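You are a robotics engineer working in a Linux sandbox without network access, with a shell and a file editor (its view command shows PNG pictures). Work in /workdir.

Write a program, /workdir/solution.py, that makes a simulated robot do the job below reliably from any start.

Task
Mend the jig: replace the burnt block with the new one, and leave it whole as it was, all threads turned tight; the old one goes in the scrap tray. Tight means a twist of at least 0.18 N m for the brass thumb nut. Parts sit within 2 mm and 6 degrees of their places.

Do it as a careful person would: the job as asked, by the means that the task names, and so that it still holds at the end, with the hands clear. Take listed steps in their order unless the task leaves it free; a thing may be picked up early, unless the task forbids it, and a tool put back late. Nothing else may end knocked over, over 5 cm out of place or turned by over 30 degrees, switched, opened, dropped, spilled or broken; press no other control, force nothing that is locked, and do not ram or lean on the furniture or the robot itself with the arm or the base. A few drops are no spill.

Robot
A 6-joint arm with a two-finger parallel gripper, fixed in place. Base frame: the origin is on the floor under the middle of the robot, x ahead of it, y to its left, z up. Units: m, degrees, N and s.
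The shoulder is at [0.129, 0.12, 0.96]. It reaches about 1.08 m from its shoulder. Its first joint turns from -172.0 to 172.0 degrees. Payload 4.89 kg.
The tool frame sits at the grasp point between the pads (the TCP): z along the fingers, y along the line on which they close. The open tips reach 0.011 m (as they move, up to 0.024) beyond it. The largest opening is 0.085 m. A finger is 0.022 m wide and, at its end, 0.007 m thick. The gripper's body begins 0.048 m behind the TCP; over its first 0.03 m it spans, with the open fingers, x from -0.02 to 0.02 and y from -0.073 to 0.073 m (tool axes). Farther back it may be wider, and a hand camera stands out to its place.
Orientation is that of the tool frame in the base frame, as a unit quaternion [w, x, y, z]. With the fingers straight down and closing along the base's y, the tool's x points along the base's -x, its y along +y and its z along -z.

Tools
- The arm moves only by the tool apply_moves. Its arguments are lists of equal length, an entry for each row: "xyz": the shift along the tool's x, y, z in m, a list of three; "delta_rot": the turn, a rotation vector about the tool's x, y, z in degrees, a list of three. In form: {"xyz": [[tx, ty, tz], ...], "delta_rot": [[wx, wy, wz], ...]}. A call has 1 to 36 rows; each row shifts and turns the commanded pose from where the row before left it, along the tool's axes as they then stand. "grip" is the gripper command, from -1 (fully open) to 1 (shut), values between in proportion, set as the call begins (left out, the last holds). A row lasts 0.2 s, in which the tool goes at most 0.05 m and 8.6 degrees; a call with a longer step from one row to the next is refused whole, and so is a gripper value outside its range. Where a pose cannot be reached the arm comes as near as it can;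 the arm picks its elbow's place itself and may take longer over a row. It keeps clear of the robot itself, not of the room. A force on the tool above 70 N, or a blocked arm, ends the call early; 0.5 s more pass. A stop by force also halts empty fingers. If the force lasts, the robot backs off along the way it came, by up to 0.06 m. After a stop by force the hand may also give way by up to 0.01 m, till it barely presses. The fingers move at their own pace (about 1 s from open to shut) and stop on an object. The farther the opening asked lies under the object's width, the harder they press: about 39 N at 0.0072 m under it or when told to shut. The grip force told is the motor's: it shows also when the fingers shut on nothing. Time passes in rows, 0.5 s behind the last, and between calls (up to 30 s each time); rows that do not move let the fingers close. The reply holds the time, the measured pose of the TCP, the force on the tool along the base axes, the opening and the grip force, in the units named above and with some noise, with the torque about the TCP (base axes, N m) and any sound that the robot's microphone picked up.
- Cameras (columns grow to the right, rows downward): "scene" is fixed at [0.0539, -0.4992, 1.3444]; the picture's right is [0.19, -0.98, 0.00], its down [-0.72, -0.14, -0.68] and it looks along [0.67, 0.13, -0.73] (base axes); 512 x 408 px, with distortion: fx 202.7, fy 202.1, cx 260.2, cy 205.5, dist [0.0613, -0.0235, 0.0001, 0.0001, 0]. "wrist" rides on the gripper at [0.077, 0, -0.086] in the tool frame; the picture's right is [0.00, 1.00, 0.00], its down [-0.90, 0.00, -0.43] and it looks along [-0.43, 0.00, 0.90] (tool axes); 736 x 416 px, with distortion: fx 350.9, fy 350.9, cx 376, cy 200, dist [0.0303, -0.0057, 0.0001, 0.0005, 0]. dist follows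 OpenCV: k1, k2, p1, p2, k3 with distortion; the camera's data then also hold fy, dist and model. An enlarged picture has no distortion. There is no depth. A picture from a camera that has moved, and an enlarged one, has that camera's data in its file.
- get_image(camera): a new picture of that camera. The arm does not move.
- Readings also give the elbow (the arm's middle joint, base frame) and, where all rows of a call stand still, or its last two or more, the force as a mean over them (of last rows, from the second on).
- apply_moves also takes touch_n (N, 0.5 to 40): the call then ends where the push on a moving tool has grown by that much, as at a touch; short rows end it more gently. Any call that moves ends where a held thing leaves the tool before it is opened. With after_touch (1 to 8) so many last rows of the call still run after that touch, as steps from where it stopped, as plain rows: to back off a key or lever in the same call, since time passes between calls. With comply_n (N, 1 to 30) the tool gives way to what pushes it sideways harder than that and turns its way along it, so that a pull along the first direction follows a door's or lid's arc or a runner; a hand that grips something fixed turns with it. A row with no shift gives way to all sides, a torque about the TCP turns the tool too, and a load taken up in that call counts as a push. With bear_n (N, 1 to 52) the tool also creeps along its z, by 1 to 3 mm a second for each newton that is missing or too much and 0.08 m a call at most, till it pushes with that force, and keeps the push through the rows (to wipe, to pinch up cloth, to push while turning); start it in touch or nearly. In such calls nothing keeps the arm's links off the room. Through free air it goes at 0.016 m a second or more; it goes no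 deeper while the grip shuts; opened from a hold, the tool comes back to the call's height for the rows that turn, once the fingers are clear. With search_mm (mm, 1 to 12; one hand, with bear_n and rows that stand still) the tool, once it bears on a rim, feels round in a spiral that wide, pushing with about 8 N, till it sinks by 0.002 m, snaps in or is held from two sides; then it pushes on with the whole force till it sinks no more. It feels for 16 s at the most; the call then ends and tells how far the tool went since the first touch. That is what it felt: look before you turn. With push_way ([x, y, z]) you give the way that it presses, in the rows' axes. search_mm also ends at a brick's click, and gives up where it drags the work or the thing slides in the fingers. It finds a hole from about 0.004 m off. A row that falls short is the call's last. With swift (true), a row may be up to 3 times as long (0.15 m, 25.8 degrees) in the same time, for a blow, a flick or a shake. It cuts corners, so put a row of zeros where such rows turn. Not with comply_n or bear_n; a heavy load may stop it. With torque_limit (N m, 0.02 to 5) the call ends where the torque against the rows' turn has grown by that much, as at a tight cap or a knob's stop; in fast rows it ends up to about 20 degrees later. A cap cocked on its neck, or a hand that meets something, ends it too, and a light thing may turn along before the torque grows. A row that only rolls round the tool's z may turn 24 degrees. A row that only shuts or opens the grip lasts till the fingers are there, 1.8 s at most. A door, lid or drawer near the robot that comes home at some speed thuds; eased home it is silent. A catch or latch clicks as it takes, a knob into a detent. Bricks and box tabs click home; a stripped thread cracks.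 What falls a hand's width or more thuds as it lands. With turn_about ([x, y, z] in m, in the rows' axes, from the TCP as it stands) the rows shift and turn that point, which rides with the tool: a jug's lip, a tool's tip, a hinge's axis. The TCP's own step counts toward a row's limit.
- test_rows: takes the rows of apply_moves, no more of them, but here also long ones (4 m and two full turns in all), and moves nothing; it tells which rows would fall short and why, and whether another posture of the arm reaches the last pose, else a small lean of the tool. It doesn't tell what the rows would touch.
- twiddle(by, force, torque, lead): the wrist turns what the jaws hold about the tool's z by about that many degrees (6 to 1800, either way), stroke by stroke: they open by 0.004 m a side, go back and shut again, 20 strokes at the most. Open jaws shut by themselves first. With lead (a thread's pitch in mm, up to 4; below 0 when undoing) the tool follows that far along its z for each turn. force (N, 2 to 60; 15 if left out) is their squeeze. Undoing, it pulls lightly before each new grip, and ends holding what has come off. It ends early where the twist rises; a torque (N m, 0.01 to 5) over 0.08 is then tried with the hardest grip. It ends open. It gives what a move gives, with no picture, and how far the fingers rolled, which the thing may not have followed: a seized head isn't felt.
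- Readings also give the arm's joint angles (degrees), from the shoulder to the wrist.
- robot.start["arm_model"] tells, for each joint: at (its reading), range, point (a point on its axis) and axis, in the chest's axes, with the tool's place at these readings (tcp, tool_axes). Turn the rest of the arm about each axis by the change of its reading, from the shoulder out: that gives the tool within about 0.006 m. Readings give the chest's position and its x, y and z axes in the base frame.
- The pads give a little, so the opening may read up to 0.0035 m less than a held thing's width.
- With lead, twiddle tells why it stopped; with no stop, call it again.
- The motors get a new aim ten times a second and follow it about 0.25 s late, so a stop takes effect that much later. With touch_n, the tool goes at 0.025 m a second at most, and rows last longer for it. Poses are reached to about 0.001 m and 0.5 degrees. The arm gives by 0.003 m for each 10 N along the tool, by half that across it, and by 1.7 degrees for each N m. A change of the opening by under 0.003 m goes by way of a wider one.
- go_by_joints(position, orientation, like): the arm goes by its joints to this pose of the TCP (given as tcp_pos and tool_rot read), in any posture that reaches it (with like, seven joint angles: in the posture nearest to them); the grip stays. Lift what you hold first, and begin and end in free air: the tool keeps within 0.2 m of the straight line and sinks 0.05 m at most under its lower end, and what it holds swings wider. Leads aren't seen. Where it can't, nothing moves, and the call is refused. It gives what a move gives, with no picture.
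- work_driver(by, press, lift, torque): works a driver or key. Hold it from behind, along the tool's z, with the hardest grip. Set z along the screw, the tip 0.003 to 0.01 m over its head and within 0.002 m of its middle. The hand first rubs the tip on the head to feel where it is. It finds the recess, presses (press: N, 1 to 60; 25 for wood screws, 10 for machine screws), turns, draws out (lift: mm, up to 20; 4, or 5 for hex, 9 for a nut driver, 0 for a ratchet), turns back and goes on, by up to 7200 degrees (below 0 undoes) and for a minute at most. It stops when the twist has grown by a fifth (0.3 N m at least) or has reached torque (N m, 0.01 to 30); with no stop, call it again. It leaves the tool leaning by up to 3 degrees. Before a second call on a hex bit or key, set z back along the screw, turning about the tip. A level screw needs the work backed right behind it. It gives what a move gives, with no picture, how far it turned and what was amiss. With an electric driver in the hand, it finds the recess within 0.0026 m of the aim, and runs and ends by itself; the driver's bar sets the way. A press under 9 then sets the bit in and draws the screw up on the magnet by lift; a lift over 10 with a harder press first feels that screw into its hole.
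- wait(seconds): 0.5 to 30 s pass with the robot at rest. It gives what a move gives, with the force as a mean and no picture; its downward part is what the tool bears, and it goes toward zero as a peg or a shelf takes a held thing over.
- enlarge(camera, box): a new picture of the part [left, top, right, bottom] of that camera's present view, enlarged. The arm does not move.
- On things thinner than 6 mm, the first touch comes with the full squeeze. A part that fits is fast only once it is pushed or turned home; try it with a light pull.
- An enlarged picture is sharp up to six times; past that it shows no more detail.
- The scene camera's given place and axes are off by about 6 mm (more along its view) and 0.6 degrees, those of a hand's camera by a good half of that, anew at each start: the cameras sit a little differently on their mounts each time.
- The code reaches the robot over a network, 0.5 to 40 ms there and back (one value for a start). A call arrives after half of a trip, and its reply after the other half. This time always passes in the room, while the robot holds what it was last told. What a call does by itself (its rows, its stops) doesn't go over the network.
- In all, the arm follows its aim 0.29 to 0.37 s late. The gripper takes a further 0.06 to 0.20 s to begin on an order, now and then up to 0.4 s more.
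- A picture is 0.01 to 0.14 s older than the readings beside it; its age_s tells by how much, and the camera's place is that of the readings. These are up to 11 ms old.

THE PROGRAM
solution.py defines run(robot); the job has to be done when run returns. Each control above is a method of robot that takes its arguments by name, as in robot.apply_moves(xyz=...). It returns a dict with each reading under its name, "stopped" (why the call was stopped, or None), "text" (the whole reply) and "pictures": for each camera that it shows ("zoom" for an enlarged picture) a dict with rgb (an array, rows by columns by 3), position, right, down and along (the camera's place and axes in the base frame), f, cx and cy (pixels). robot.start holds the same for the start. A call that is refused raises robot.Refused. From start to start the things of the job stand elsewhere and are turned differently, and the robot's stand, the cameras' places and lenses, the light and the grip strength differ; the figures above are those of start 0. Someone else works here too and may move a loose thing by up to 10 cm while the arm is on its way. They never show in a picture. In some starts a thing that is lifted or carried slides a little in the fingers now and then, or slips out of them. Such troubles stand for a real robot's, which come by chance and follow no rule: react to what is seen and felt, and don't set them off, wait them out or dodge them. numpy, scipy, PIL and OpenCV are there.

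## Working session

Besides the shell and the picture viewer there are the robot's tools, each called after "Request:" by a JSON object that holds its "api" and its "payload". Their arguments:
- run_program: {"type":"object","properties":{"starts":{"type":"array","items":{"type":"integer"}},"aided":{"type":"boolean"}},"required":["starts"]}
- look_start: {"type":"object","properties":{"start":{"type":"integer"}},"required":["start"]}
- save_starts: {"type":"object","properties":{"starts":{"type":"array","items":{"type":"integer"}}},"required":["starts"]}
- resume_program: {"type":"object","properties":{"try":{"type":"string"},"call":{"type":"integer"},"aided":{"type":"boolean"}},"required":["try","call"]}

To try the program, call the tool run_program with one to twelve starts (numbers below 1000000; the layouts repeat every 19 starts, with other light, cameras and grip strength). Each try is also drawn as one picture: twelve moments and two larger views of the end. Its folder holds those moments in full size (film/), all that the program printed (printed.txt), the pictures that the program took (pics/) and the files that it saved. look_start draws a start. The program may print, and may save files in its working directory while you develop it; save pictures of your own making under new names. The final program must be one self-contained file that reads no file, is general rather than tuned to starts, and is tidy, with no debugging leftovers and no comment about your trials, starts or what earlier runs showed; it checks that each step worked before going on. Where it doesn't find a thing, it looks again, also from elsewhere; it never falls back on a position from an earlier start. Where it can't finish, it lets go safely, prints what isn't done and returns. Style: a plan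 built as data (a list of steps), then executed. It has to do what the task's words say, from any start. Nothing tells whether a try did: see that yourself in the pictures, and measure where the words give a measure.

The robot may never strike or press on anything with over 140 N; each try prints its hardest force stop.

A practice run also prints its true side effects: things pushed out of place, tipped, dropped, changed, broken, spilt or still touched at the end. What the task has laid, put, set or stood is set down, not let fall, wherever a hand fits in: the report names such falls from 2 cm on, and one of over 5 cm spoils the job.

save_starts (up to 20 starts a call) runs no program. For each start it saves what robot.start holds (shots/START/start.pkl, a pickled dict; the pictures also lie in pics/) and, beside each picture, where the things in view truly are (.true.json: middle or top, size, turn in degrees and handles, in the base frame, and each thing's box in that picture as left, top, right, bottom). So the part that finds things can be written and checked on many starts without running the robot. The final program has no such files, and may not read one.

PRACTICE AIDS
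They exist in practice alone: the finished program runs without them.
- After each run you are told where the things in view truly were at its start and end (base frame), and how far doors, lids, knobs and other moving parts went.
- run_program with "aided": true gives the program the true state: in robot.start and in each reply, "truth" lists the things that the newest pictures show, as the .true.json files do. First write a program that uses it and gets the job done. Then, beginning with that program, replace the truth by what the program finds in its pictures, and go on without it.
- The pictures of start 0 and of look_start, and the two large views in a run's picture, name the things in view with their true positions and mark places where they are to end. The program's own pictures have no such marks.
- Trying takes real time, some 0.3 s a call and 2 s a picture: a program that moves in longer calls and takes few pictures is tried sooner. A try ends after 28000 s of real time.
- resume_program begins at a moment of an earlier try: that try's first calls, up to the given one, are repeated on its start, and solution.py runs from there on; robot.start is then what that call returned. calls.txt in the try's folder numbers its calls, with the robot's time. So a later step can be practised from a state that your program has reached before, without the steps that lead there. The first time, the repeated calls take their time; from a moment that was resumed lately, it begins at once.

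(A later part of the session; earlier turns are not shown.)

View /tmp/a.png

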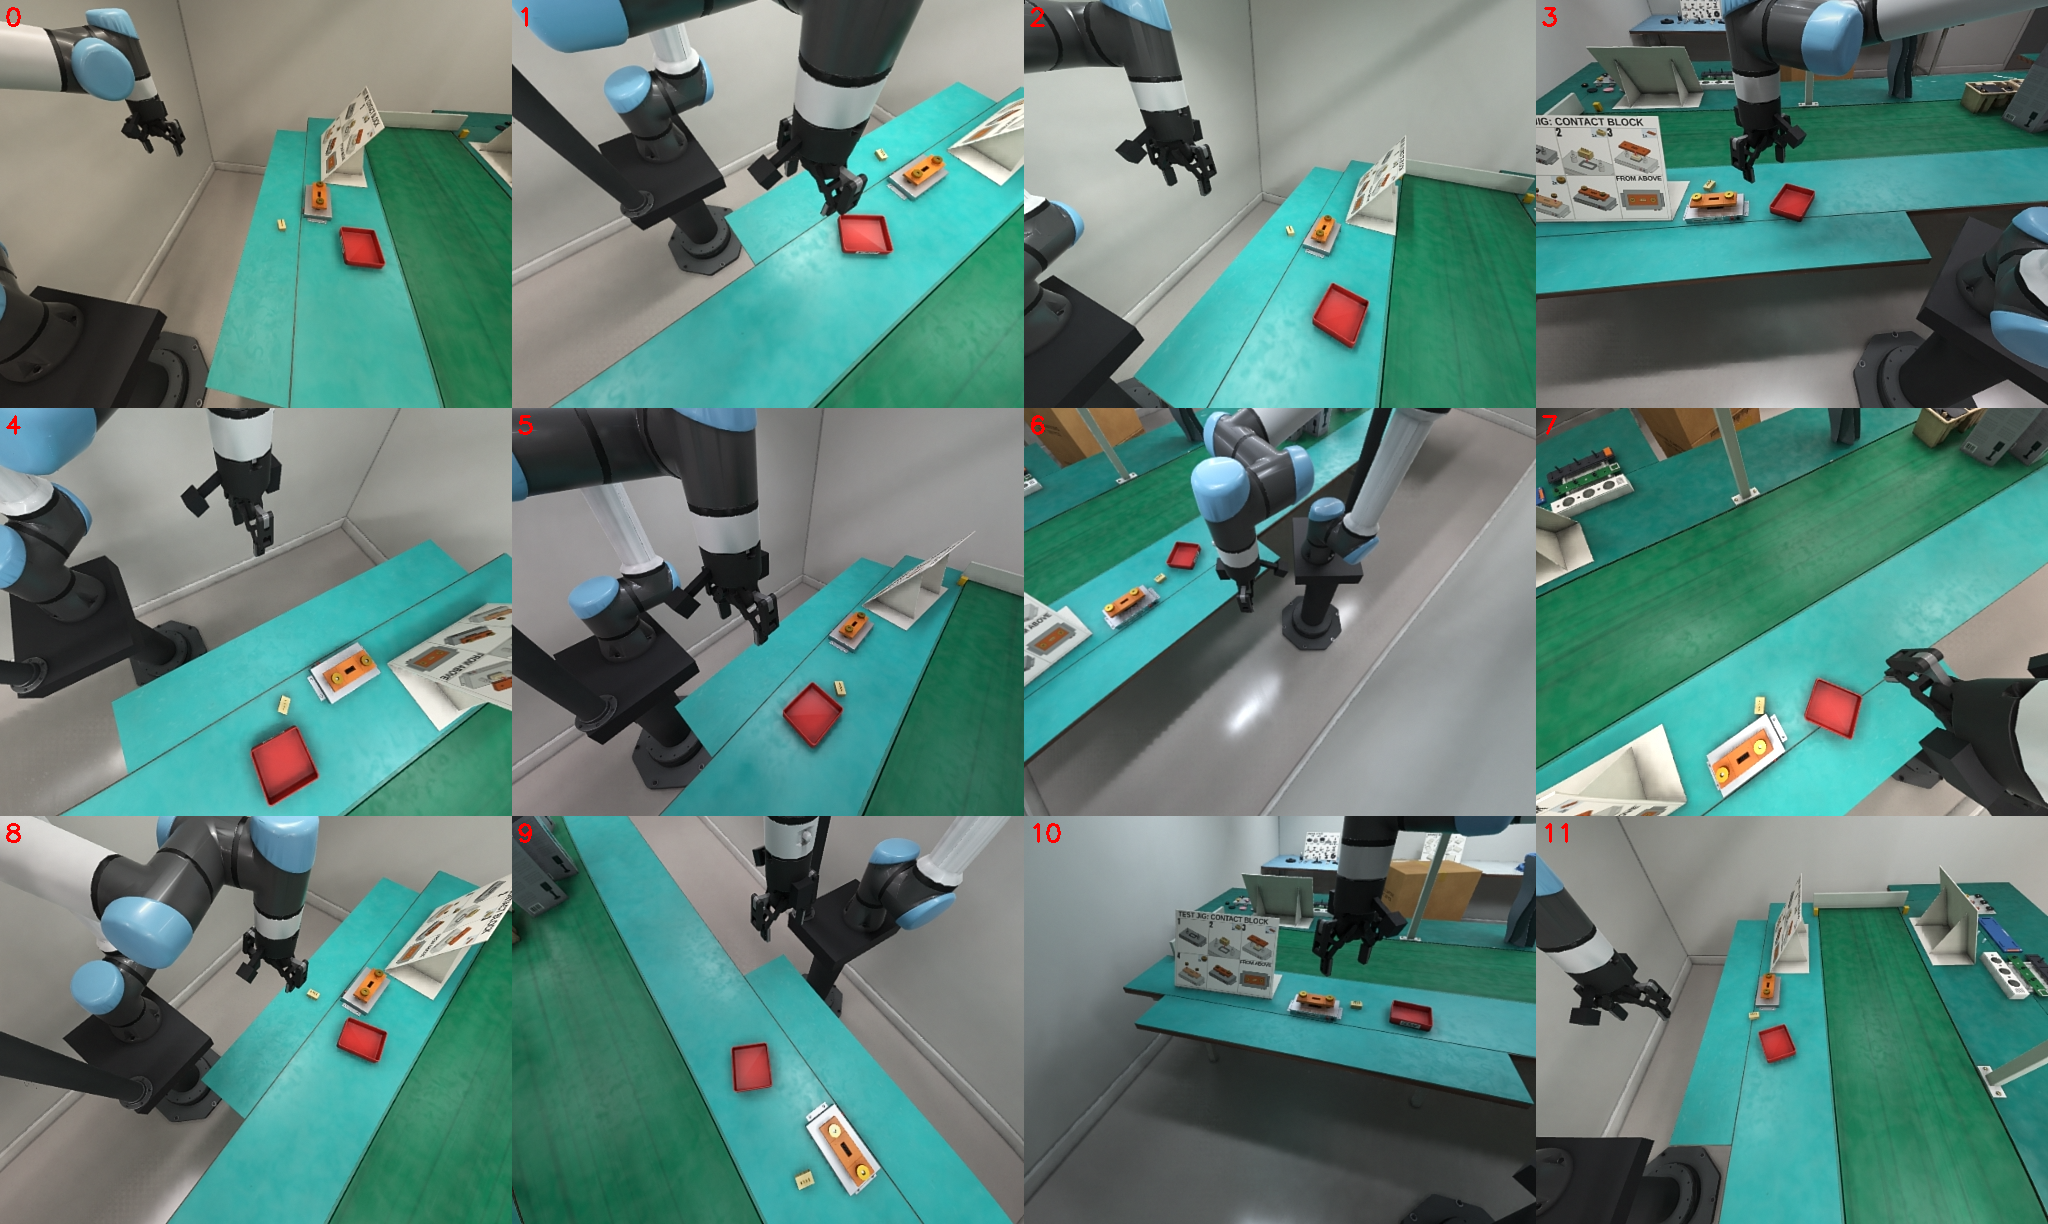

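View /tmp/b.png

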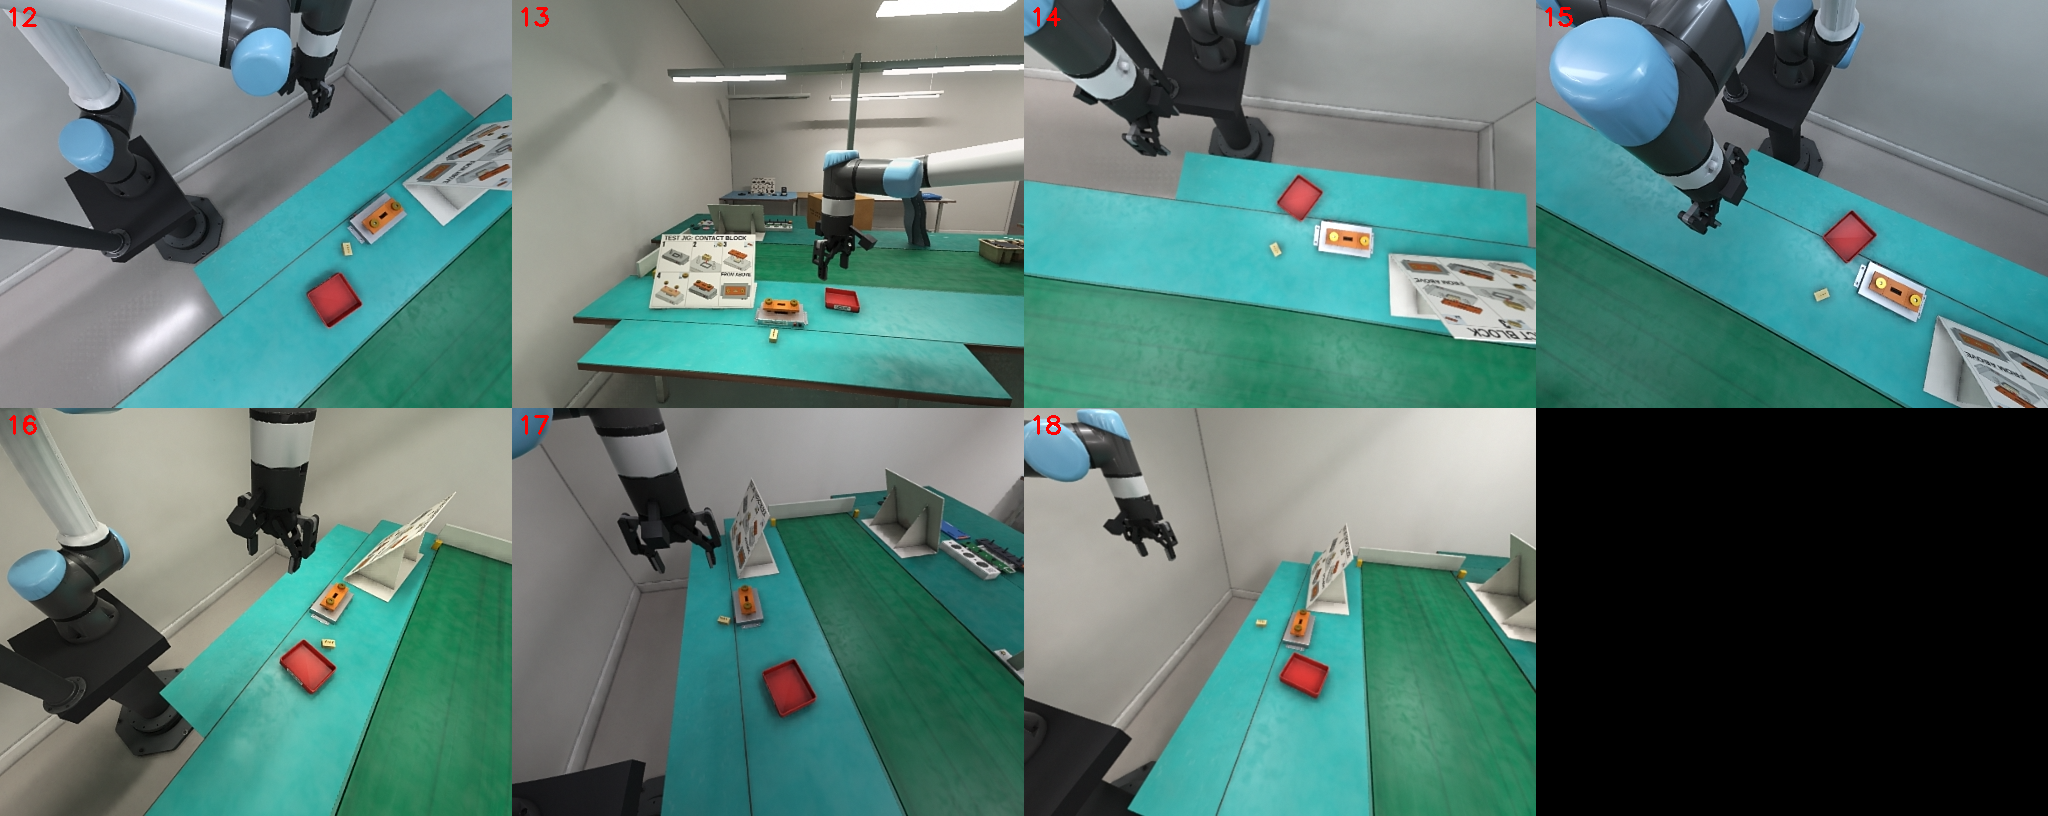

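```bash
mkdir -p /workdir/dev; cd /workdir; cat > dev/base.py <<'E'
import numpy as np, cv2, pickle
from scipy.spatial.transform import Rotation as Rot

def quat_to_R(q):
    return Rot.from_quat([q[1], q[2], q[3], q[0]]).as_matrix()

def down(yaw, pitch=0.0):
    """Fingers down, tool x along heading yaw (deg); pitch about tool y."""
    c, s = np.cos(np.radians(yaw)), np.sin(np.radians(yaw))
    R = np.array([[c, s, 0], [s, -c, 0], [0, 0, -1.0]])
    return R @ Rot.from_euler('y', pitch, degrees=True).as_matrix()

class Arm:
    def __init__(s, robot):
        s.r = robot; s.take(robot.start); s.sync()
    def take(s, o):
        s.o = o
        if 'tcp_pos' in o:
            s.p = np.array(o['tcp_pos']); s.R = quat_to_R(o['tool_rot'])
        return o
    def sync(s):
        s.cp = s.p.copy(); s.cR = s.R.copy()
    def rows(s, p, R, step=0.04, ang=8.0):
        rv = Rot.from_matrix(s.cR.T @ R).as_rotvec()
        n = max(1, int(np.ceil(max(np.linalg.norm(p - s.cp) / step, np.degrees(np.linalg.norm(rv)) / ang))))
        X = []; W = []; Rk = s.cR
        for k in range(n):
            X.append((Rk.T @ (p - s.cp) / n).tolist()); W.append(np.degrees(rv / n).tolist())
            Rk = Rk @ Rot.from_rotvec(rv / n).as_matrix()
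        return X, W
    def move(s, p=None, R=None, step=0.04, still=0, **kw):
        p = s.cp if p is None else np.array(p, float); R = s.cR if R is None else R
        X, W = s.rows(p, R, step)
        X += [[0, 0, 0]] * still; W += [[0, 0, 0]] * still
        for i in range(0, len(X), 36):
            o = s.take(s.r.apply_moves(xyz=X[i:i+36], delta_rot=W[i:i+36], **kw))
            if o['stopped']:
                print('STOP', o['stopped']); s.sync(); return o
        s.cp = p.copy(); s.cR = R.copy()
        return o
    def grip(s, g):
        return s.take(s.r.apply_moves(xyz=[[0,0,0]], delta_rot=[[0,0,0]], grip=g))
def save(name, pic):
    cv2.imwrite(name + '.png', pic['rgb'][:, :, ::-1]); pickle.dump(pic, open(name + '.pkl', 'wb'))
E
cat > dev/e1.py <<'E'
def run(robot):
    a = Arm(robot)
    print(robot.start['truth'])
    tr = robot.start['truth']
    if isinstance(tr, dict): tr = tr['things']
    J = np.array([t for t in tr if 'plate' in t['name']][0]['centre'])
    N = np.array([t for t in tr if 'new' in t['name']][0]['centre'])
    o = robot.enlarge(camera='scene', box=[145, 230, 250, 313]); save('card', o['pictures']['zoom']); print(o['text'])
    o = robot.enlarge(camera='scene', box=[145, 235, 198, 275]); save('card1', o['pictures']['zoom'])
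    o = robot.enlarge(camera='scene', box=[195, 235, 248, 275]); save('card2', o['pictures']['zoom'])
    o = robot.enlarge(camera='scene', box=[137, 268, 190, 310]); save('card3', o['pictures']['zoom'])
    o = robot.enlarge(camera='scene', box=[190, 268, 243, 310]); save('card4', o['pictures']['zoom'])
    o = robot.enlarge(camera='scene', box=[235, 285, 305, 345]); save('jig', o['pictures']['zoom'])
    o = a.move(J + [0, 0, 0.12], down(225)); print(o['text'], o.keys(), o['pictures'].keys())
    o = robot.get_image(camera='wrist'); save('w1', o['pictures']['wrist']); print(o['text'], o['truth'])
    o = a.move(J + [0, 0, 0.06], down(135)); print(o['text'])
    o = robot.get_image(camera='wrist'); save('w2', o['pictures']['wrist'])
    o = robot.enlarge(camera='wrist', box=[230, 80, 530, 280]); save('w2z', o['pictures']['zoom']); print({k: v for k, v in o['pictures']['zoom'].items() if k != 'rgb'},o['pictures']['zoom']['rgb'].shape)
    o = a.move(J + [0, 0, 0.06], down(135, -30)); print(o['text'])
    o = robot.get_image(camera='wrist'); save('w3', o['pictures']['wrist'])
    o = a.move(N + [0, 0, 0.10], down(135)); 
    o = a.move(N + [0, 0, 0.05], down(135)); print(o['text'])
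    o = robot.get_image(camera='wrist'); save('w4', o['pictures']['wrist'])
    o = robot.enlarge(camera='wrist', box=[276, 100, 476, 260]); save('w4z', o['pictures']['zoom'])
E
cat dev/base.py dev/e1.py > solution.py
```

```text
(no output)
```

Request:
{"api": "run_program", "payload": {"starts": [13], "aided": true}}

```text
start 13: the program ran to its end; ended at 10 s after 17 calls; force stops 0; side effects: none; picture: runs/003_start13/film.png
truly, at the start (base frame, m): orange clamp plate middle [0.785, 0.134, 0.797], turned -135.0 degrees; new block middle [0.723, 0.224, 0.765], turned -50.0 degrees; brass thumb nut middle [0.819, 0.168, 0.81], turned -135.0 degrees; brass thumb nut middle [0.751, 0.1, 0.81], turned -135.0 degrees; burnt block middle [0.785, 0.134, 0.789], turned -135.0 degrees; scrap tray top [0.687, -0.118, 0.754], turned -142.0 degrees
truly, at the end (base frame, m): orange clamp plate middle [0.785, 0.134, 0.797], turned -135.0 degrees; new block middle [0.723, 0.224, 0.765], turned -50.0 degrees; burnt block middle [0.785, 0.134, 0.789], turned -135.0 degrees; scrap tray top [0.687, -0.118, 0.754], turned -142.0 degrees; scrap tray middle [0.687, -0.118, 0.765], turned -142.0 degrees; test jig leaflet middle [1.099, 0.29, 0.883], turned -131.0 degrees
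.802]}, {'name': 'new block', 'centre': [0.723, 0.224, 0.765], 'size': [0.04, 0.024, 0.03], 'yaw': -50.0, 'tilt': 0, 'foot_top_z': [0.75, 0.779]}, {'name': 'brass thumb nut', 'centre': [0.819, 0.168, 0.81], 'size': [0.028, 0.028, 0.015], 'yaw': -135.0, 'tilt': 0, 'foot_top_z': [0.802, 0.817]}, {'name': 'brass thumb nut', 'centre': [0.751, 0.1, 0.81], 'size': [0.028, 0.028, 0.015], 'yaw': -135.0, 'tilt': 0, 'foot_top_z': [0.802, 0.817]}, {'name': 'burnt block', 'centre': [0.785, 0.134, 0.789], 'size': [0.04, 0.024, 0.03], 'yaw': -135.0, 'tilt': 0, 'foot_top_z': [0.774, 0.804]}, {'name': 'scrap tray', 'top': [0.687, -0.118, 0.754], 'size': [0.12, 0.1], 'yaw': -142.0}, {'name': 'scrap tray', 'centre': [0.687, -0.118, 0.765], 'size': [0.13, 0.11, 0.03], 'yaw': -142.0, 'tilt': 0, 'foot_top_z': [0.75, 0.78]}, {'name': 'test jig leaflet', 'centre': [1.099, 0.29, 0.883], 'size': [0.42, 0.193, 0.265], 'yaw': -131.0, 'tilt': 0, 'foot_top_z': [0.75, 1.015]}]
t: 5.6
tcp_pos: [0.785, 0.1338, 0.8565]
tool_rot: [-0.002, 0.384, 0.924, 0.0]
contact_force: [0.4, 0.2, -0.6]
wrist_torque: [0.02, 0.0, 0.04]
width: 0.0851
grasp_force: 0.1
joint angles: [0.0, 40.9, 0.0, 76.7, 117.5, 89.9, 45.1]
elbow: [0.3384, 0.0098, 1.2788]
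joints allow a turn about the tool's z of: [130.0, -220.0]
chest position: [-0.0001, 0.0001, 0.9599]
chest axes: [[1.0, 0.0, 0.0], [0.0, 1.0, 0.0], [0.0, 0.0, 1.0]]
{'position': array([0.7308, 0.1887, 0.9428]), 'right': array([ 0.708 ,  0.7061, -0.0026]), 'down': array([ 0.6392, -0.6394,  0.4273]), 'along': array([ 0.3001, -0.3043, -0.9041]), 'f': 731.7, 'cx': 359.9, 'cy': 249.3, 'age_s': 0.092} (416, 736, 3)
t: 7.1
tcp_pos: [0.7846, 0.1347, 0.8566]
tool_rot: [0.237, 0.369, 0.893, -0.098]
contact_force: [-1.1, 0.0, 0.8]
wrist_torque: [0.03, 0.01, 0.0]
width: 0.0851
grasp_force: 0.0
joint angles: [7.5, 39.5, 0.0, 91.0, 149.6, 113.1, 48.5]
elbow: [0.3265, 0.0414, 1.2898]
joints allow a turn about the tool's z of: [120.0, -220.0]
chest position: [-0.0001, 0.0001, 0.9599]
chest axes: [[1.0, 0.0001, 0.0], [-0.0001, 1.0, 0.0], [0.0, 0.0, 1.0]]
t: 9.6
tcp_pos: [0.7231, 0.2237, 0.8148]
tool_rot: [0.0, 0.383, 0.924, -0.002]
contact_force: [0.4, -0.8, 0.3]
wrist_torque: [0.0, 0.03, 0.01]
width: 0.0851
grasp_force: 0.0
joint angles: [7.6, 39.5, 0.0, 86.5, 125.9, 90.2, 52.6]
elbow: [0.3265, 0.0425, 1.2883]
joints allow a turn about the tool's z of: [120.0, -220.0]
chest position: [-0.0001, 0.0001, 0.9599]
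chest axes: [[1.0, 0.0, 0.0], [0.0, 1.0, 0.0], [0.0, 0.0, 1.0]]
```

```bash
cd /workdir/runs/003_start13; ls . pics; cat calls.txt; head -c 1500 printed.txt; python3 -c "
import cv2,numpy as np
for n in ['card','card1','jig']: print(cv2.imread(n+'.png').shape)
r=lambda n:cv2.imread(n+'.png')
cv2.imwrite('/tmp/a.png',np.vstack([np.hstack([r('card'),r('card1'),r('card2')]),np.hstack([r('jig'),r('card3'),r('card4')])]))
cv2.imwrite('/tmp/b.png',np.vstack([np.hstack([r('w1'),r('w2')]),np.hstack([r('w2z'),r('w3')]),np.hstack([r('w4'),r('w4z')])]))
"
```

```text
.:
calls.txt
card.pkl
card.png
card1.pkl
card1.png
card2.pkl
card2.png
card3.pkl
card3.png
card4.pkl
card4.png
film
film.png
jig.pkl
jig.png
pics
printed.txt
solution.py
w1.pkl
w1.png
w2.pkl
w2.png
w2z.pkl
w2z.png
w3.pkl
w3.png
w4.pkl
w4.png
w4z.pkl
w4z.png

pics:
000_scene.json
000_scene.png
000_wrist.json
000_wrist.png
001_zoom.json
001_zoom.png
002_zoom.json
002_zoom.png
003_zoom.json
003_zoom.png
004_zoom.json
004_zoom.png
005_zoom.json
005_zoom.png
006_zoom.json
006_zoom.png
008_wrist.json
008_wrist.png
011_wrist.json
011_wrist.png
012_zoom.json
012_zoom.png
014_wrist.json
014_wrist.png
017_wrist.json
017_wrist.png
018_zoom.json
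018_zoom.png
1 0.1 s enlarge
2 0.1 s enlarge
3 0.1 s enlarge
4 0.1 s enlarge
5 0.2 s enlarge
6 0.2 s enlarge
7 2.5 s apply_moves
8 2.5 s get_image
9 5.6 s apply_moves
10 5.6 s get_image
11 5.6 s enlarge
12 7.1 s apply_moves
13 7.1 s get_image
14 8.6 s apply_moves
15 9.6 s apply_moves
16 9.6 s get_image
17 9.7 s enlarge
[{'name': 'orange clamp plate', 'centre': [0.785, 0.134, 0.797], 'size': [0.136, 0.052, 0.01], 'yaw': -135.0, 'tilt': 0, 'foot_top_z': [0.792, 0.802]}, {'name': 'new block', 'centre': [0.723, 0.224, 0.765], 'size': [0.04, 0.024, 0.03], 'yaw': -50.0, 'tilt': 0, 'foot_top_z': [0.75, 0.779]}, {'name': 'brass thumb nut', 'centre': [0.819, 0.168, 0.81], 'size': [0.028, 0.028, 0.015], 'yaw': -135.0, 'tilt': 0, 'foot_top_z': [0.802, 0.817]}, {'name': 'brass thumb nut', 'centre': [0.751, 0.1, 0.81], 'size': [0.028, 0.028, 0.015], 'yaw': -135.0, 'tilt': 0, 'foot_top_z': [0.802, 0.817]}, {'name': 'burnt block', 'centre': [0.785, 0.134, 0.789], 'size': [0.04, 0.024, 0.03], 'yaw': -135.0, 'tilt': 0, 'foot_top_z': [0.774, 0.804]}, {'name': 'scrap tray', 'top': [0.687, -0.118, 0.754], 'size': [0.12, 0.1], 'yaw': -142.0}]
4.95 times; it has an f, cx and cy of its own
t: 2.5
tcp_pos: [0.7858, 0.1335, 0.9167]
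tool_rot: [-0.003, -0.383, 0.924, 0.0]
contact_force: [0.0, 1.3, -0.5]
wrist_torque: [0.01, 0.03, 0.01]
width: 0.0851
grasp_force: 0.0
joint angles: [0.0, 37.7, 0.0, 72.8, 110.1, 90.0, -45.1]
elbow: [0.3181, 0.0067, 1.2953]
joints allow a turn about the tool's z of: [220.0, -130.0]
chest position: [-0.0001, 0.0001, 0.9599]
chest axes: [[1.0, -0.0001, 0.0], [0.0001, 1.0, 0.0], [0.0, 0.0, 1.0]] dict_keys(['stopped', 'text', 't', 'tcp_pos', 'tool_rot', 'contact_force', 'wrist_torque', 'width', 'grasp_force', 'joint angles', 'elbow', "joints allow a turn about the tool's z of", 'chest positi(410, 512, 3)
(410, 512, 3)
(410, 512, 3)
```

View /tmp/a.png

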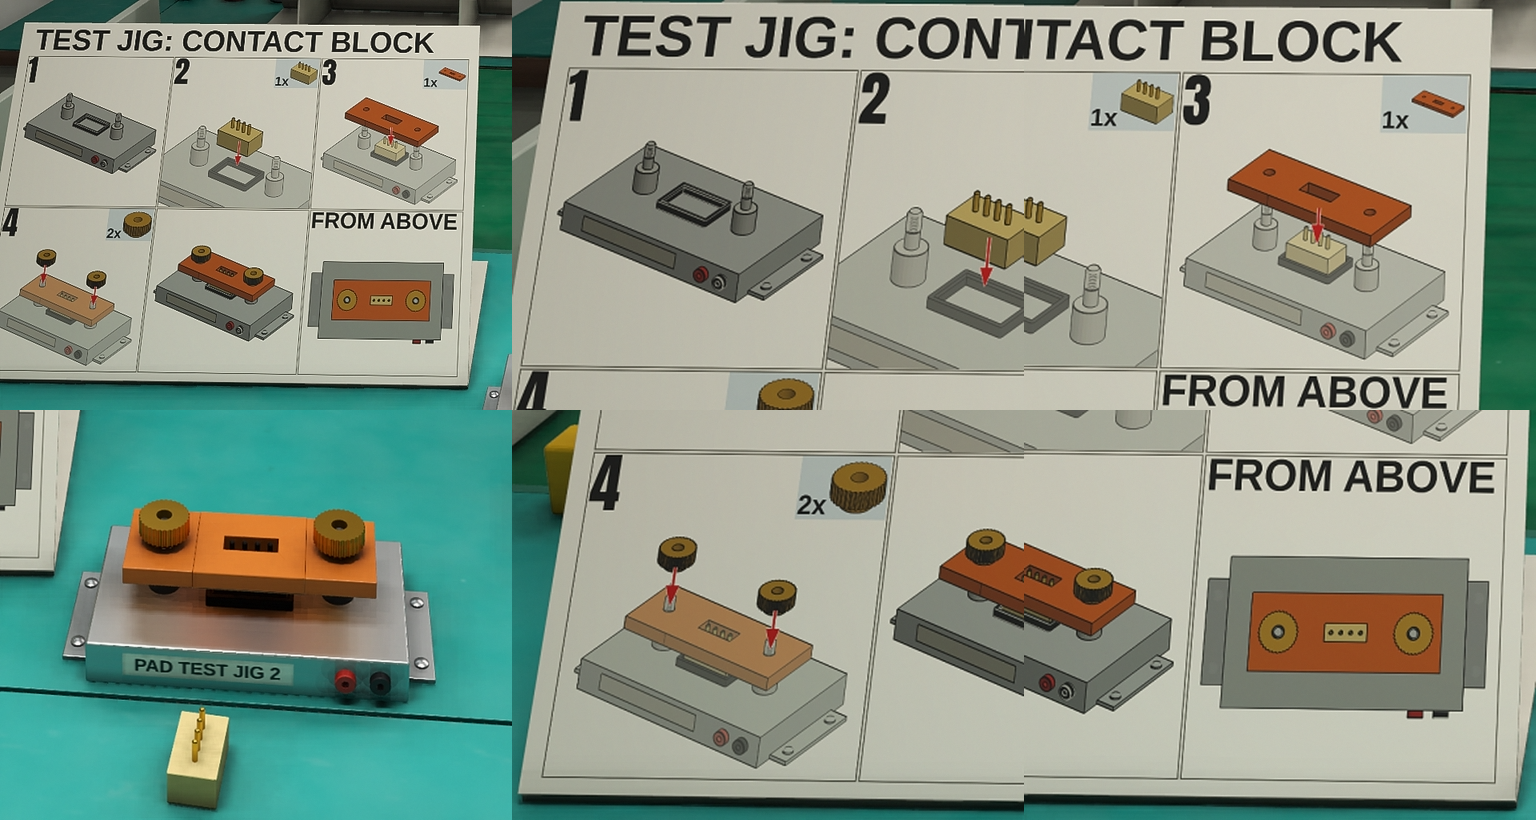

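View /tmp/b.png

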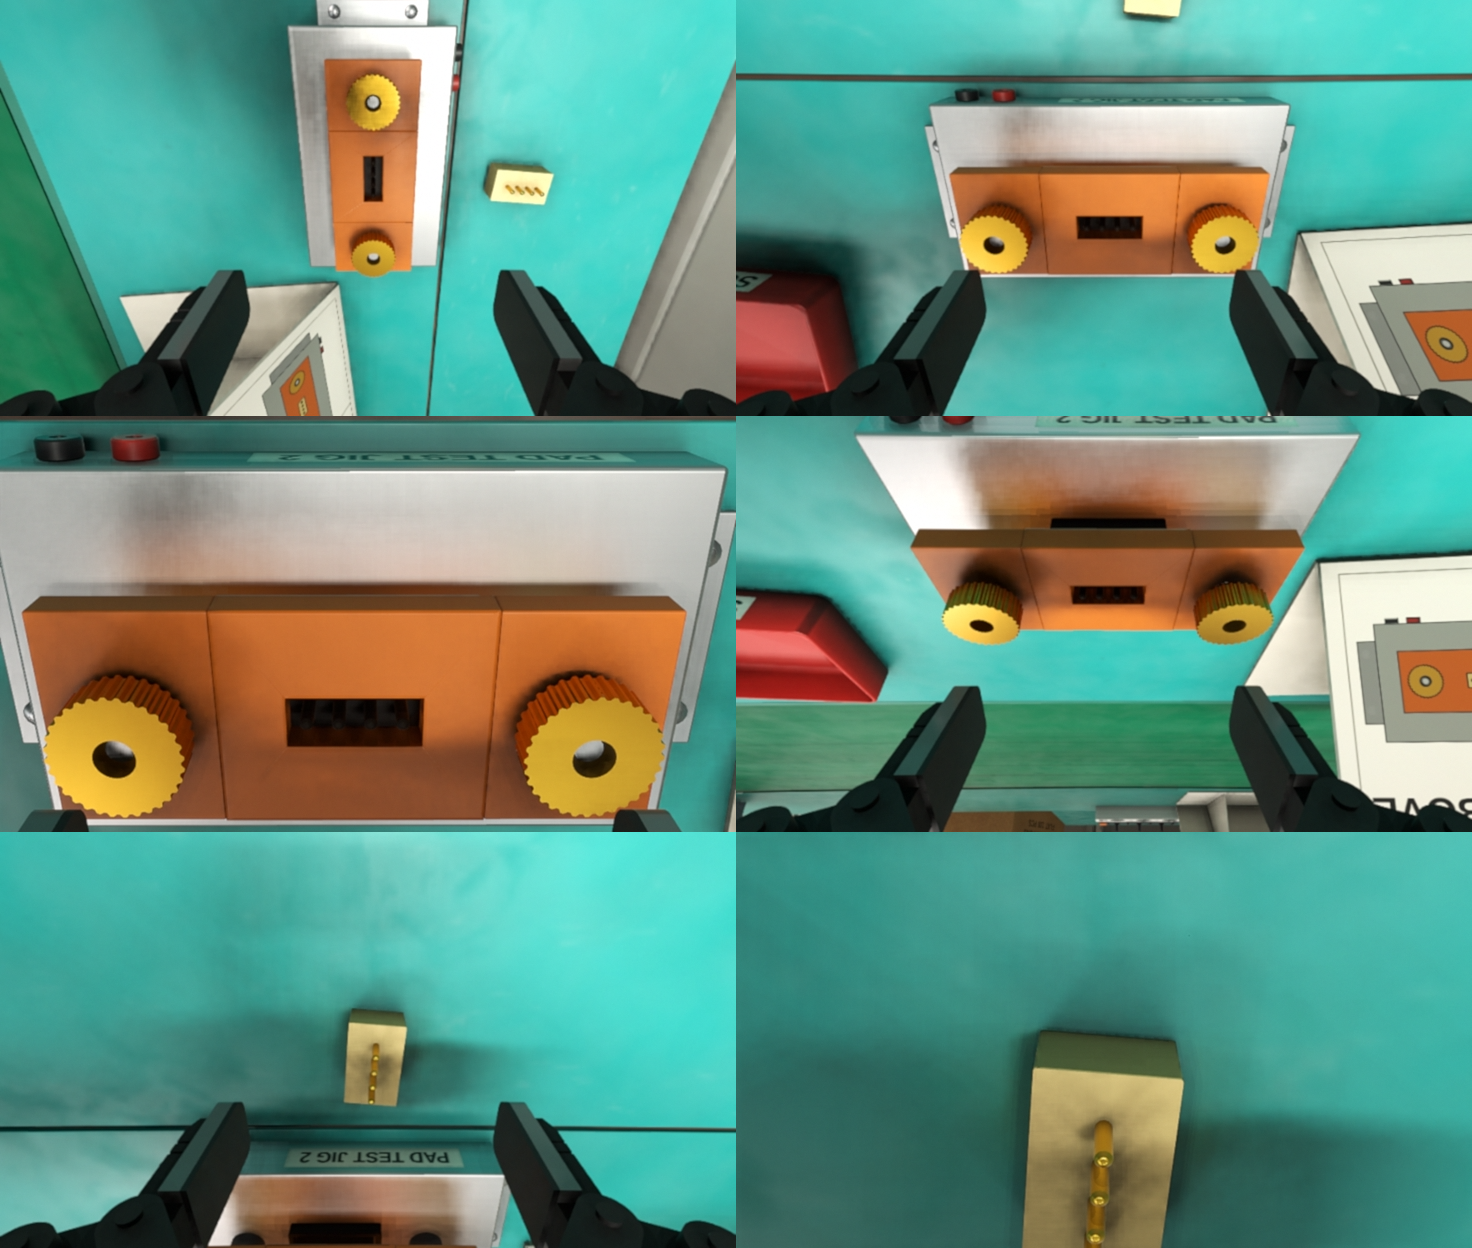

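```bash
cd /workdir; cat >> dev/base.py <<'E'
def things(o):
    tr = o['truth']
    return tr['things'] if isinstance(tr, dict) else tr
def get(o, name):
    return [t for t in things(o) if name in t['name']]
def G(w):
    return float(np.clip(1 - 2 * w / 0.085, -1, 1))
def brief(tag, o):
    skip = ('joint angles', 'elbow', 'chest', 'tool_rot')
    print(tag, ' | '.join(l for l in o['text'].split('\n') if not l.startswith(skip)))
E
cat > dev/e2.py <<'E'
def run(robot):
    a = Arm(robot)
    s = robot.start
    J = np.array(get(s, 'plate')[0]['centre'])
    nuts = [np.array(t['centre']) for t in get(s, 'nut')]
    P = np.array([0.60, 0.14, 0.75])
    a.move(P + [0, 0, 0.06], down(135))
    for w in (0.085, 0.06, 0.052, 0.036, 0.028, 0.0):
        o = a.grip(G(w)); brief('grip', o)
        o = a.move(P + [0, 0, 0.03])
        o = a.move(P + [0, 0, 0.0], step=0.002, touch_n=3); brief('touch %.3f' % w, o)
        brief('wait', robot.wait(seconds=0.5))
        a.move(P + [0, 0, 0.04])
    a.move(P + [0, 0, 0.12], grip=G(0.045))
    n = nuts[1]
    a.move([n[0], n[1], 0.87], down(135))
    o = a.move([n[0], n[1], 0.828]); brief('at nut', o)
    save('n0', robot.get_image(camera='wrist')['pictures']['wrist'])
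    for i in range(3):
        o = a.take(robot.twiddle(by=-720, force=30, lead=-1.0)); print(o['text']); print({k:v for k,v in o.items() if k not in ('text','pictures','truth')})
        o = robot.get_image(camera='wrist'); save('n%d' % (i + 1), o['pictures']['wrist']); print(get(o, 'nut'))
        if o['width'] < 0.03: break
E
cat dev/base.py dev/e2.py > solution.py
```

```text
(no output)
```

Request:
{"api": "run_program", "payload": {"starts": [13], "aided": true}}

```text
start 13: the program crashed; ended at 96 s after 37 calls; force stops 0; side effects: none; picture: runs/004_start13/film.png
truly, at the start (base frame, m): orange clamp plate middle [0.785, 0.134, 0.797], turned -135.0 degrees; new block middle [0.723, 0.224, 0.765], turned -50.0 degrees; brass thumb nut middle [0.819, 0.168, 0.81], turned -135.0 degrees; brass thumb nut middle [0.751, 0.1, 0.81], turned -135.0 degrees; burnt block middle [0.785, 0.134, 0.789], turned -135.0 degrees; scrap tray top [0.687, -0.118, 0.754], turned -142.0 degrees
truly, at the end (base frame, m): orange clamp plate middle [0.785, 0.134, 0.797], turned -135.0 degrees; new block middle [0.723, 0.224, 0.765], turned -50.0 degrees; brass thumb nut middle [0.819, 0.168, 0.81], turned -135.0 degrees; brass thumb nut middle [0.751, 0.1, 0.812], turned -135.0 degrees; burnt block middle [0.785, 0.134, 0.789], turned -135.0 degrees; scrap tray top [0.687, -0.118, 0.754], turned -142.0 degrees; scrap tray middle [0.687, -0.118, 0.765], turned -142.0 degrees; test jig leaflet middle [1.099, 0.29, 0.883], turned -131.0 degrees
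ped in row 6: the force on the tool changed by as much as was asked; the commanded pose now lies on the row's line, as far along as the tool got
touch 0.000 t: 35.6 | tcp_pos: [0.6, 0.1396, 0.7738] | contact_force: [-0.2, 0.3, 1.3] | wrist_torque: [-0.01, -0.01, 0.0] | width: 0.0 | grasp_force: 29.7 | joints allow a turn about the tool's z of: [130.0, -220.0] | stopped in row 6: the force on the tool changed by as much as was asked; the commanded pose now lies on the row's line, as far along as the tool got
wait t: 36.6 | tcp_pos: [0.6, 0.1396, 0.7738] | contact_force: [-0.5, 0.5, 0.0] | mean force: [0.0, 0.2, 0.3] | wrist_torque: [-0.04, 0.0, -0.02] | width: 0.0 | grasp_force: 29.4
at nut t: 40.9 | tcp_pos: [0.7512, 0.1002, 0.8277] | contact_force: [0.7, -0.2, -0.5] | wrist_torque: [0.0, 0.0, 0.02] | width: 0.0451 | grasp_force: 0.1 | joints allow a turn about the tool's z of: [130.0, -210.0]
t: 96.3
tcp_pos: [0.7514, 0.0999, 0.8307]
tool_rot: [0.004, 0.922, -0.387, 0.003]
contact_force: [0.4, 0.4, 0.2]
mean force: [0.08, 0.02, 0.05]
wrist_torque: [0.02, 0.0, -0.01]
width: 0.0415
grasp_force: 0.0
joint angles: [-2.6, 38.1, 0.0, 86.4, 124.7, 90.5, -137.1]
elbow: [0.3215, -0.0039, 1.2925]
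chest position: [-0.0001, 0.0001, 0.9599]
chest axes: [[1.0, 0.0, 0.0], [0.0, 1.0, 0.0], [0.0, 0.0, 1.0]]
fingers rolled: -720.0
strokes: 5
{'stopped': None, 't': 96.3, 'tcp_pos': [0.7514, 0.0999, 0.8307], 'tool_rot': [0.004, 0.922, -0.387, 0.003], 'contact_force': [0.4, 0.4, 0.2], 'mean force': [0.08, 0.02, 0.05], 'wrist_torque': [0.02, 0.0, -0.01], 'width': 0.0415, 'grasp_force': 0.0, 'joint angles': [-2.6, 38.1, 0.0, 86.4, 124.7, 90.5, -137.1], 'elbow': [0.3215, -0.0039, 1.2925], 'chest position': [-0.0001, 0.0001, 0.9599], 'chest axes': [[1.0, 0.0, 0.0], [0.0, 1.0, 0.0], [0.0, 0.0, 1.0]], 'fingers rolled': -720.0, 'strokes': 5}
[{'name': 'brass thumb nut', 'centre': [0.819, 0.168, 0.81], 'size': [0.028, 0.028, 0.015], 'yaw': -135.0, 'tilt': 0, 'foot_top_z': [0.802, 0.817]}, {'name': 'brass thumb nut', 'centre': [0.751, 0.1, 0.812], 'size': [0.028, 0.028, 0.015], 'yaw': -135.0, 'tilt': 0, 'foot_top_z': [0.805, 0.82]}]
Traceback (most recent call last):
  File "solution.py", line 76, in run
    if o['width'] < 0.03: break
       ~^^^^^^^^^
KeyError: 'width'
```

```bash
cd /workdir; d=$(ls -d runs/* | tail -1); echo $d; cat $d/printed.txt; cat $d/calls.txt | tail -12
```

```text
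runs/004_start13
grip t: 3.1 | tcp_pos: [0.6001, 0.1403, 0.8102] | contact_force: [0.2, 0.2, -0.3] | mean force: [0.04, -0.09, 0.0] | wrist_torque: [0.02, 0.01, -0.01] | width: 0.0851 | grasp_force: 0.1 | joints allow a turn about the tool's z of: [130.0, -220.0]
STOP stopped in row 13: the force on the tool changed by as much as was asked; the commanded pose now lies on the row's line, as far along as the tool got
touch 0.085 t: 7.0 | tcp_pos: [0.5999, 0.1397, 0.7609] | contact_force: [-1.1, -0.8, 0.5] | wrist_torque: [0.05, 0.0, 0.01] | width: 0.0851 | grasp_force: 0.0 | joints allow a turn about the tool's z of: [130.0, -220.0] | stopped in row 13: the force on the tool changed by as much as was asked; the commanded pose now lies on the row's line, as far along as the tool got
wait t: 8.0 | tcp_pos: [0.6, 0.1397, 0.7609] | contact_force: [-0.1, 0.1, 0.2] | mean force: [-0.3, 0.11, 0.14] | wrist_torque: [0.05, 0.0, 0.02] | width: 0.0851 | grasp_force: 0.2
grip t: 10.2 | tcp_pos: [0.6004, 0.1404, 0.7893] | contact_force: [0.2, -0.3, 0.9] | mean force: [-0.13, -0.08, -0.01] | wrist_torque: [0.03, 0.02, -0.03] | width: 0.0605 | grasp_force: 0.0 | joints allow a turn about the tool's z of: [130.0, -220.0]
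STOP stopped in row 8: the force on the tool changed by as much as was asked; the commanded pose now lies on the row's line, as far along as the tool got
touch 0.060 t: 13.3 | tcp_pos: [0.5995, 0.14, 0.7688] | contact_force: [-1.3, -0.8, 0.1] | wrist_torque: [0.02, -0.01, 0.01] | width: 0.0605 | grasp_force: 0.1 | joints allow a turn about the tool's z of: [130.0, -220.0] | stopped in row 8: the force on the tool changed by as much as was asked; the commanded pose now lies on the row's line, as far along as the tool got
wait t: 14.3 | tcp_pos: [0.5996, 0.14, 0.7688] | contact_force: [0.1, 0.2, 0.3] | mean force: [-0.09, -0.11, 0.24] | wrist_torque: [-0.03, 0.0, -0.02] | width: 0.0605 | grasp_force: 0.0
grip t: 16.4 | tcp_pos: [0.6003, 0.1409, 0.7895] | contact_force: [0.4, 0.1, 1.1] | mean force: [-0.04, -0.09, 0.02] | wrist_torque: [-0.01, 0.03, 0.0] | width: 0.0525 | grasp_force: 0.0 | joints allow a turn about the tool's z of: [130.0, -220.0]
STOP stopped in row 7: the force on the tool changed by as much as was asked; the commanded pose now lies on the row's line, as far along as the tool got
touch 0.052 t: 19.1 | tcp_pos: [0.6005, 0.1407, 0.7702] | contact_force: [1.0, -0.1, 0.6] | wrist_torque: [0.0, 0.02, -0.01] | width: 0.0525 | grasp_force: 0.1 | joints allow a turn about the tool's z of: [130.0, -220.0] | stopped in row 7: the force on the tool changed by as much as was asked; the commanded pose now lies on the row's line, as far along as the tool got
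wait t: 20.1 | tcp_pos: [0.6005, 0.1408, 0.7702] | contact_force: [0.6, 1.2, 0.6] | mean force: [0.0, -0.21, 0.21] | wrist_torque: [0.02, 0.06, 0.01] | width: 0.0525 | grasp_force: 0.1
grip t: 22.2 | tcp_pos: [0.5998, 0.1401, 0.7904] | contact_force: [-0.4, -0.1, -0.1] | mean force: [-0.16, 0.08, -0.02] | wrist_torque: [-0.02, -0.02, -0.02] | width: 0.0363 | grasp_force: 0.1 | joints allow a turn about the tool's z of: [130.0, -220.0]
STOP stopped in row 6: the force on the tool changed by as much as was asked; the commanded pose now lies on the row's line, as far along as the tool got
touch 0.036 t: 24.8 | tcp_pos: [0.6, 0.14, 0.7732] | contact_force: [0.4, -0.8, 0.2] | wrist_torque: [0.0, -0.01, 0.01] | width: 0.0363 | grasp_force: 0.0 | joints allow a turn about the tool's z of: [130.0, -220.0] | stopped in row 6: the force on the tool changed by as much as was asked; the commanded pose now lies on the row's line, as far along as the tool got
wait t: 25.8 | tcp_pos: [0.6, 0.14, 0.7732] | contact_force: [-0.5, 1.1, 0.1] | mean force: [-0.07, 0.25, 0.1] | wrist_torque: [0.03, 0.02, 0.01] | width: 0.0363 | grasp_force: 0.1
grip t: 27.7 | tcp_pos: [0.6001, 0.139, 0.7896] | contact_force: [0.9, 0.3, 0.8] | mean force: [0.18, 0.23, -0.05] | wrist_torque: [-0.01, -0.02, -0.01] | width: 0.0286 | grasp_force: 0.1 | joints allow a turn about the tool's z of: [130.0, -220.0]
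STOP stopped in row 5: the force on the tool changed by as much as was asked; the commanded pose now lies on the row's line, as far along as the tool got
touch 0.028 t: 30.1 | tcp_pos: [0.6001, 0.1398, 0.7737] | contact_force: [0.1, -0.1, 0.2] | wrist_torque: [-0.01, -0.01, 0.02] | width: 0.0286 | grasp_force: 0.0 | joints allow a turn about the tool's z of: [130.0, -220.0] | stopped in row 5: the force on the tool changed by as much as was asked; the commanded pose now lies on the row's line, as far along as the tool got
wait t: 31.1 | tcp_pos: [0.6001, 0.1399, 0.7737] | contact_force: [0.6, 0.1, 0.5] | mean force: [0.06, 0.01, 0.24] | wrist_torque: [-0.03, -0.02, 0.0] | width: 0.0286 | grasp_force: 0.0
grip t: 33.1 | tcp_pos: [0.5999, 0.1395, 0.7903] | contact_force: [-0.9, -0.8, 0.1] | mean force: [0.01, 0.15, 0.02] | wrist_torque: [-0.02, -0.02, 0.01] | width: 0.0 | grasp_force: 29.6 | joints allow a turn about the tool's z of: [130.0, -220.0]
STOP stopped in row 6: the force on the tool changed by as much as was asked; the commanded pose now lies on the row's line, as far along as the tool got
touch 0.000 t: 35.6 | tcp_pos: [0.6, 0.1396, 0.7738] | contact_force: [-0.2, 0.3, 1.3] | wrist_torque: [-0.01, -0.01, 0.0] | width: 0.0 | grasp_force: 29.7 | joints allow a turn about the tool's z of: [130.0, -220.0] | stopped in row 6: the force on the tool changed by as much as was asked; the commanded pose now lies on the row's line, as far along as the tool got
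wait t: 36.6 | tcp_pos: [0.6, 0.1396, 0.7738] | contact_force: [-0.5, 0.5, 0.0] | mean force: [0.0, 0.2, 0.3] | wrist_torque: [-0.04, 0.0, -0.02] | width: 0.0 | grasp_force: 29.4
at nut t: 40.9 | tcp_pos: [0.7512, 0.1002, 0.8277] | contact_force: [0.7, -0.2, -0.5] | wrist_torque: [0.0, 0.0, 0.02] | width: 0.0451 | grasp_force: 0.1 | joints allow a turn about the tool's z of: [130.0, -210.0]
t: 96.3
tcp_pos: [0.7514, 0.0999, 0.8307]
tool_rot: [0.004, 0.922, -0.387, 0.003]
contact_force: [0.4, 0.4, 0.2]
mean force: [0.08, 0.02, 0.05]
wrist_torque: [0.02, 0.0, -0.01]
width: 0.0415
grasp_force: 0.0
joint angles: [-2.6, 38.1, 0.0, 86.4, 124.7, 90.5, -137.1]
elbow: [0.3215, -0.0039, 1.2925]
chest position: [-0.0001, 0.0001, 0.9599]
chest axes: [[1.0, 0.0, 0.0], [0.0, 1.0, 0.0], [0.0, 0.0, 1.0]]
fingers rolled: -720.0
strokes: 5
{'stopped': None, 't': 96.3, 'tcp_pos': [0.7514, 0.0999, 0.8307], 'tool_rot': [0.004, 0.922, -0.387, 0.003], 'contact_force': [0.4, 0.4, 0.2], 'mean force': [0.08, 0.02, 0.05], 'wrist_torque': [0.02, 0.0, -0.01], 'width': 0.0415, 'grasp_force': 0.0, 'joint angles': [-2.6, 38.1, 0.0, 86.4, 124.7, 90.5, -137.1], 'elbow': [0.3215, -0.0039, 1.2925], 'chest position': [-0.0001, 0.0001, 0.9599], 'chest axes': [[1.0, 0.0, 0.0], [0.0, 1.0, 0.0], [0.0, 0.0, 1.0]], 'fingers rolled': -720.0, 'strokes': 5}
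[{'name': 'brass thumb nut', 'centre': [0.819, 0.168, 0.81], 'size': [0.028, 0.028, 0.015], 'yaw': -135.0, 'tilt': 0, 'foot_top_z': [0.802, 0.817]}, {'name': 'brass thumb nut', 'centre': [0.751, 0.1, 0.812], 'size': [0.028, 0.028, 0.015], 'yaw': -135.0, 'tilt': 0, 'foot_top_z': [0.805, 0.82]}]
Traceback (most recent call last):
  File "solution.py", line 76, in run
    if o['width'] < 0.03: break
       ~^^^^^^^^^
KeyError: 'width'
26 31.9 s apply_moves
27 33.1 s apply_moves
28 34.0 s apply_moves
29 35.6 s apply_moves
30 36.6 s wait
31 37.4 s apply_moves
32 38.5 s apply_moves
33 39.9 s apply_moves
34 40.9 s apply_moves
35 40.9 s get_image
36 96.3 s twiddle
37 96.3 s get_image
```

```bash
cd /workdir; cat > dev/e3.py <<'E'
def run(robot):
    a = Arm(robot)
    for i in range(4):
        o = a.take(robot.twiddle(by=-1080, force=30, lead=-1.25)); print(o['text']); print({k:v for k,v in o.items() if k not in ('text','pictures','truth')})
        p = robot.get_image(camera='wrist'); save('n%d' % (i + 1), p['pictures']['wrist']); print(get(p, 'nut'))
        if o['width'] < 0.03: break
    a.sync()
    o = a.move(a.p + [0, 0, 0.03]); brief('up', o)
    p = robot.get_image(camera='wrist'); save('up', p['pictures']['wrist']); print(get(p, 'nut'))
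    o = robot.enlarge(camera='scene', box=[235, 265, 305, 325]); save('jig', o['pictures']['zoom'])
E
cat dev/base.py dev/e3.py > solution.py
```

```text
(no output)
```

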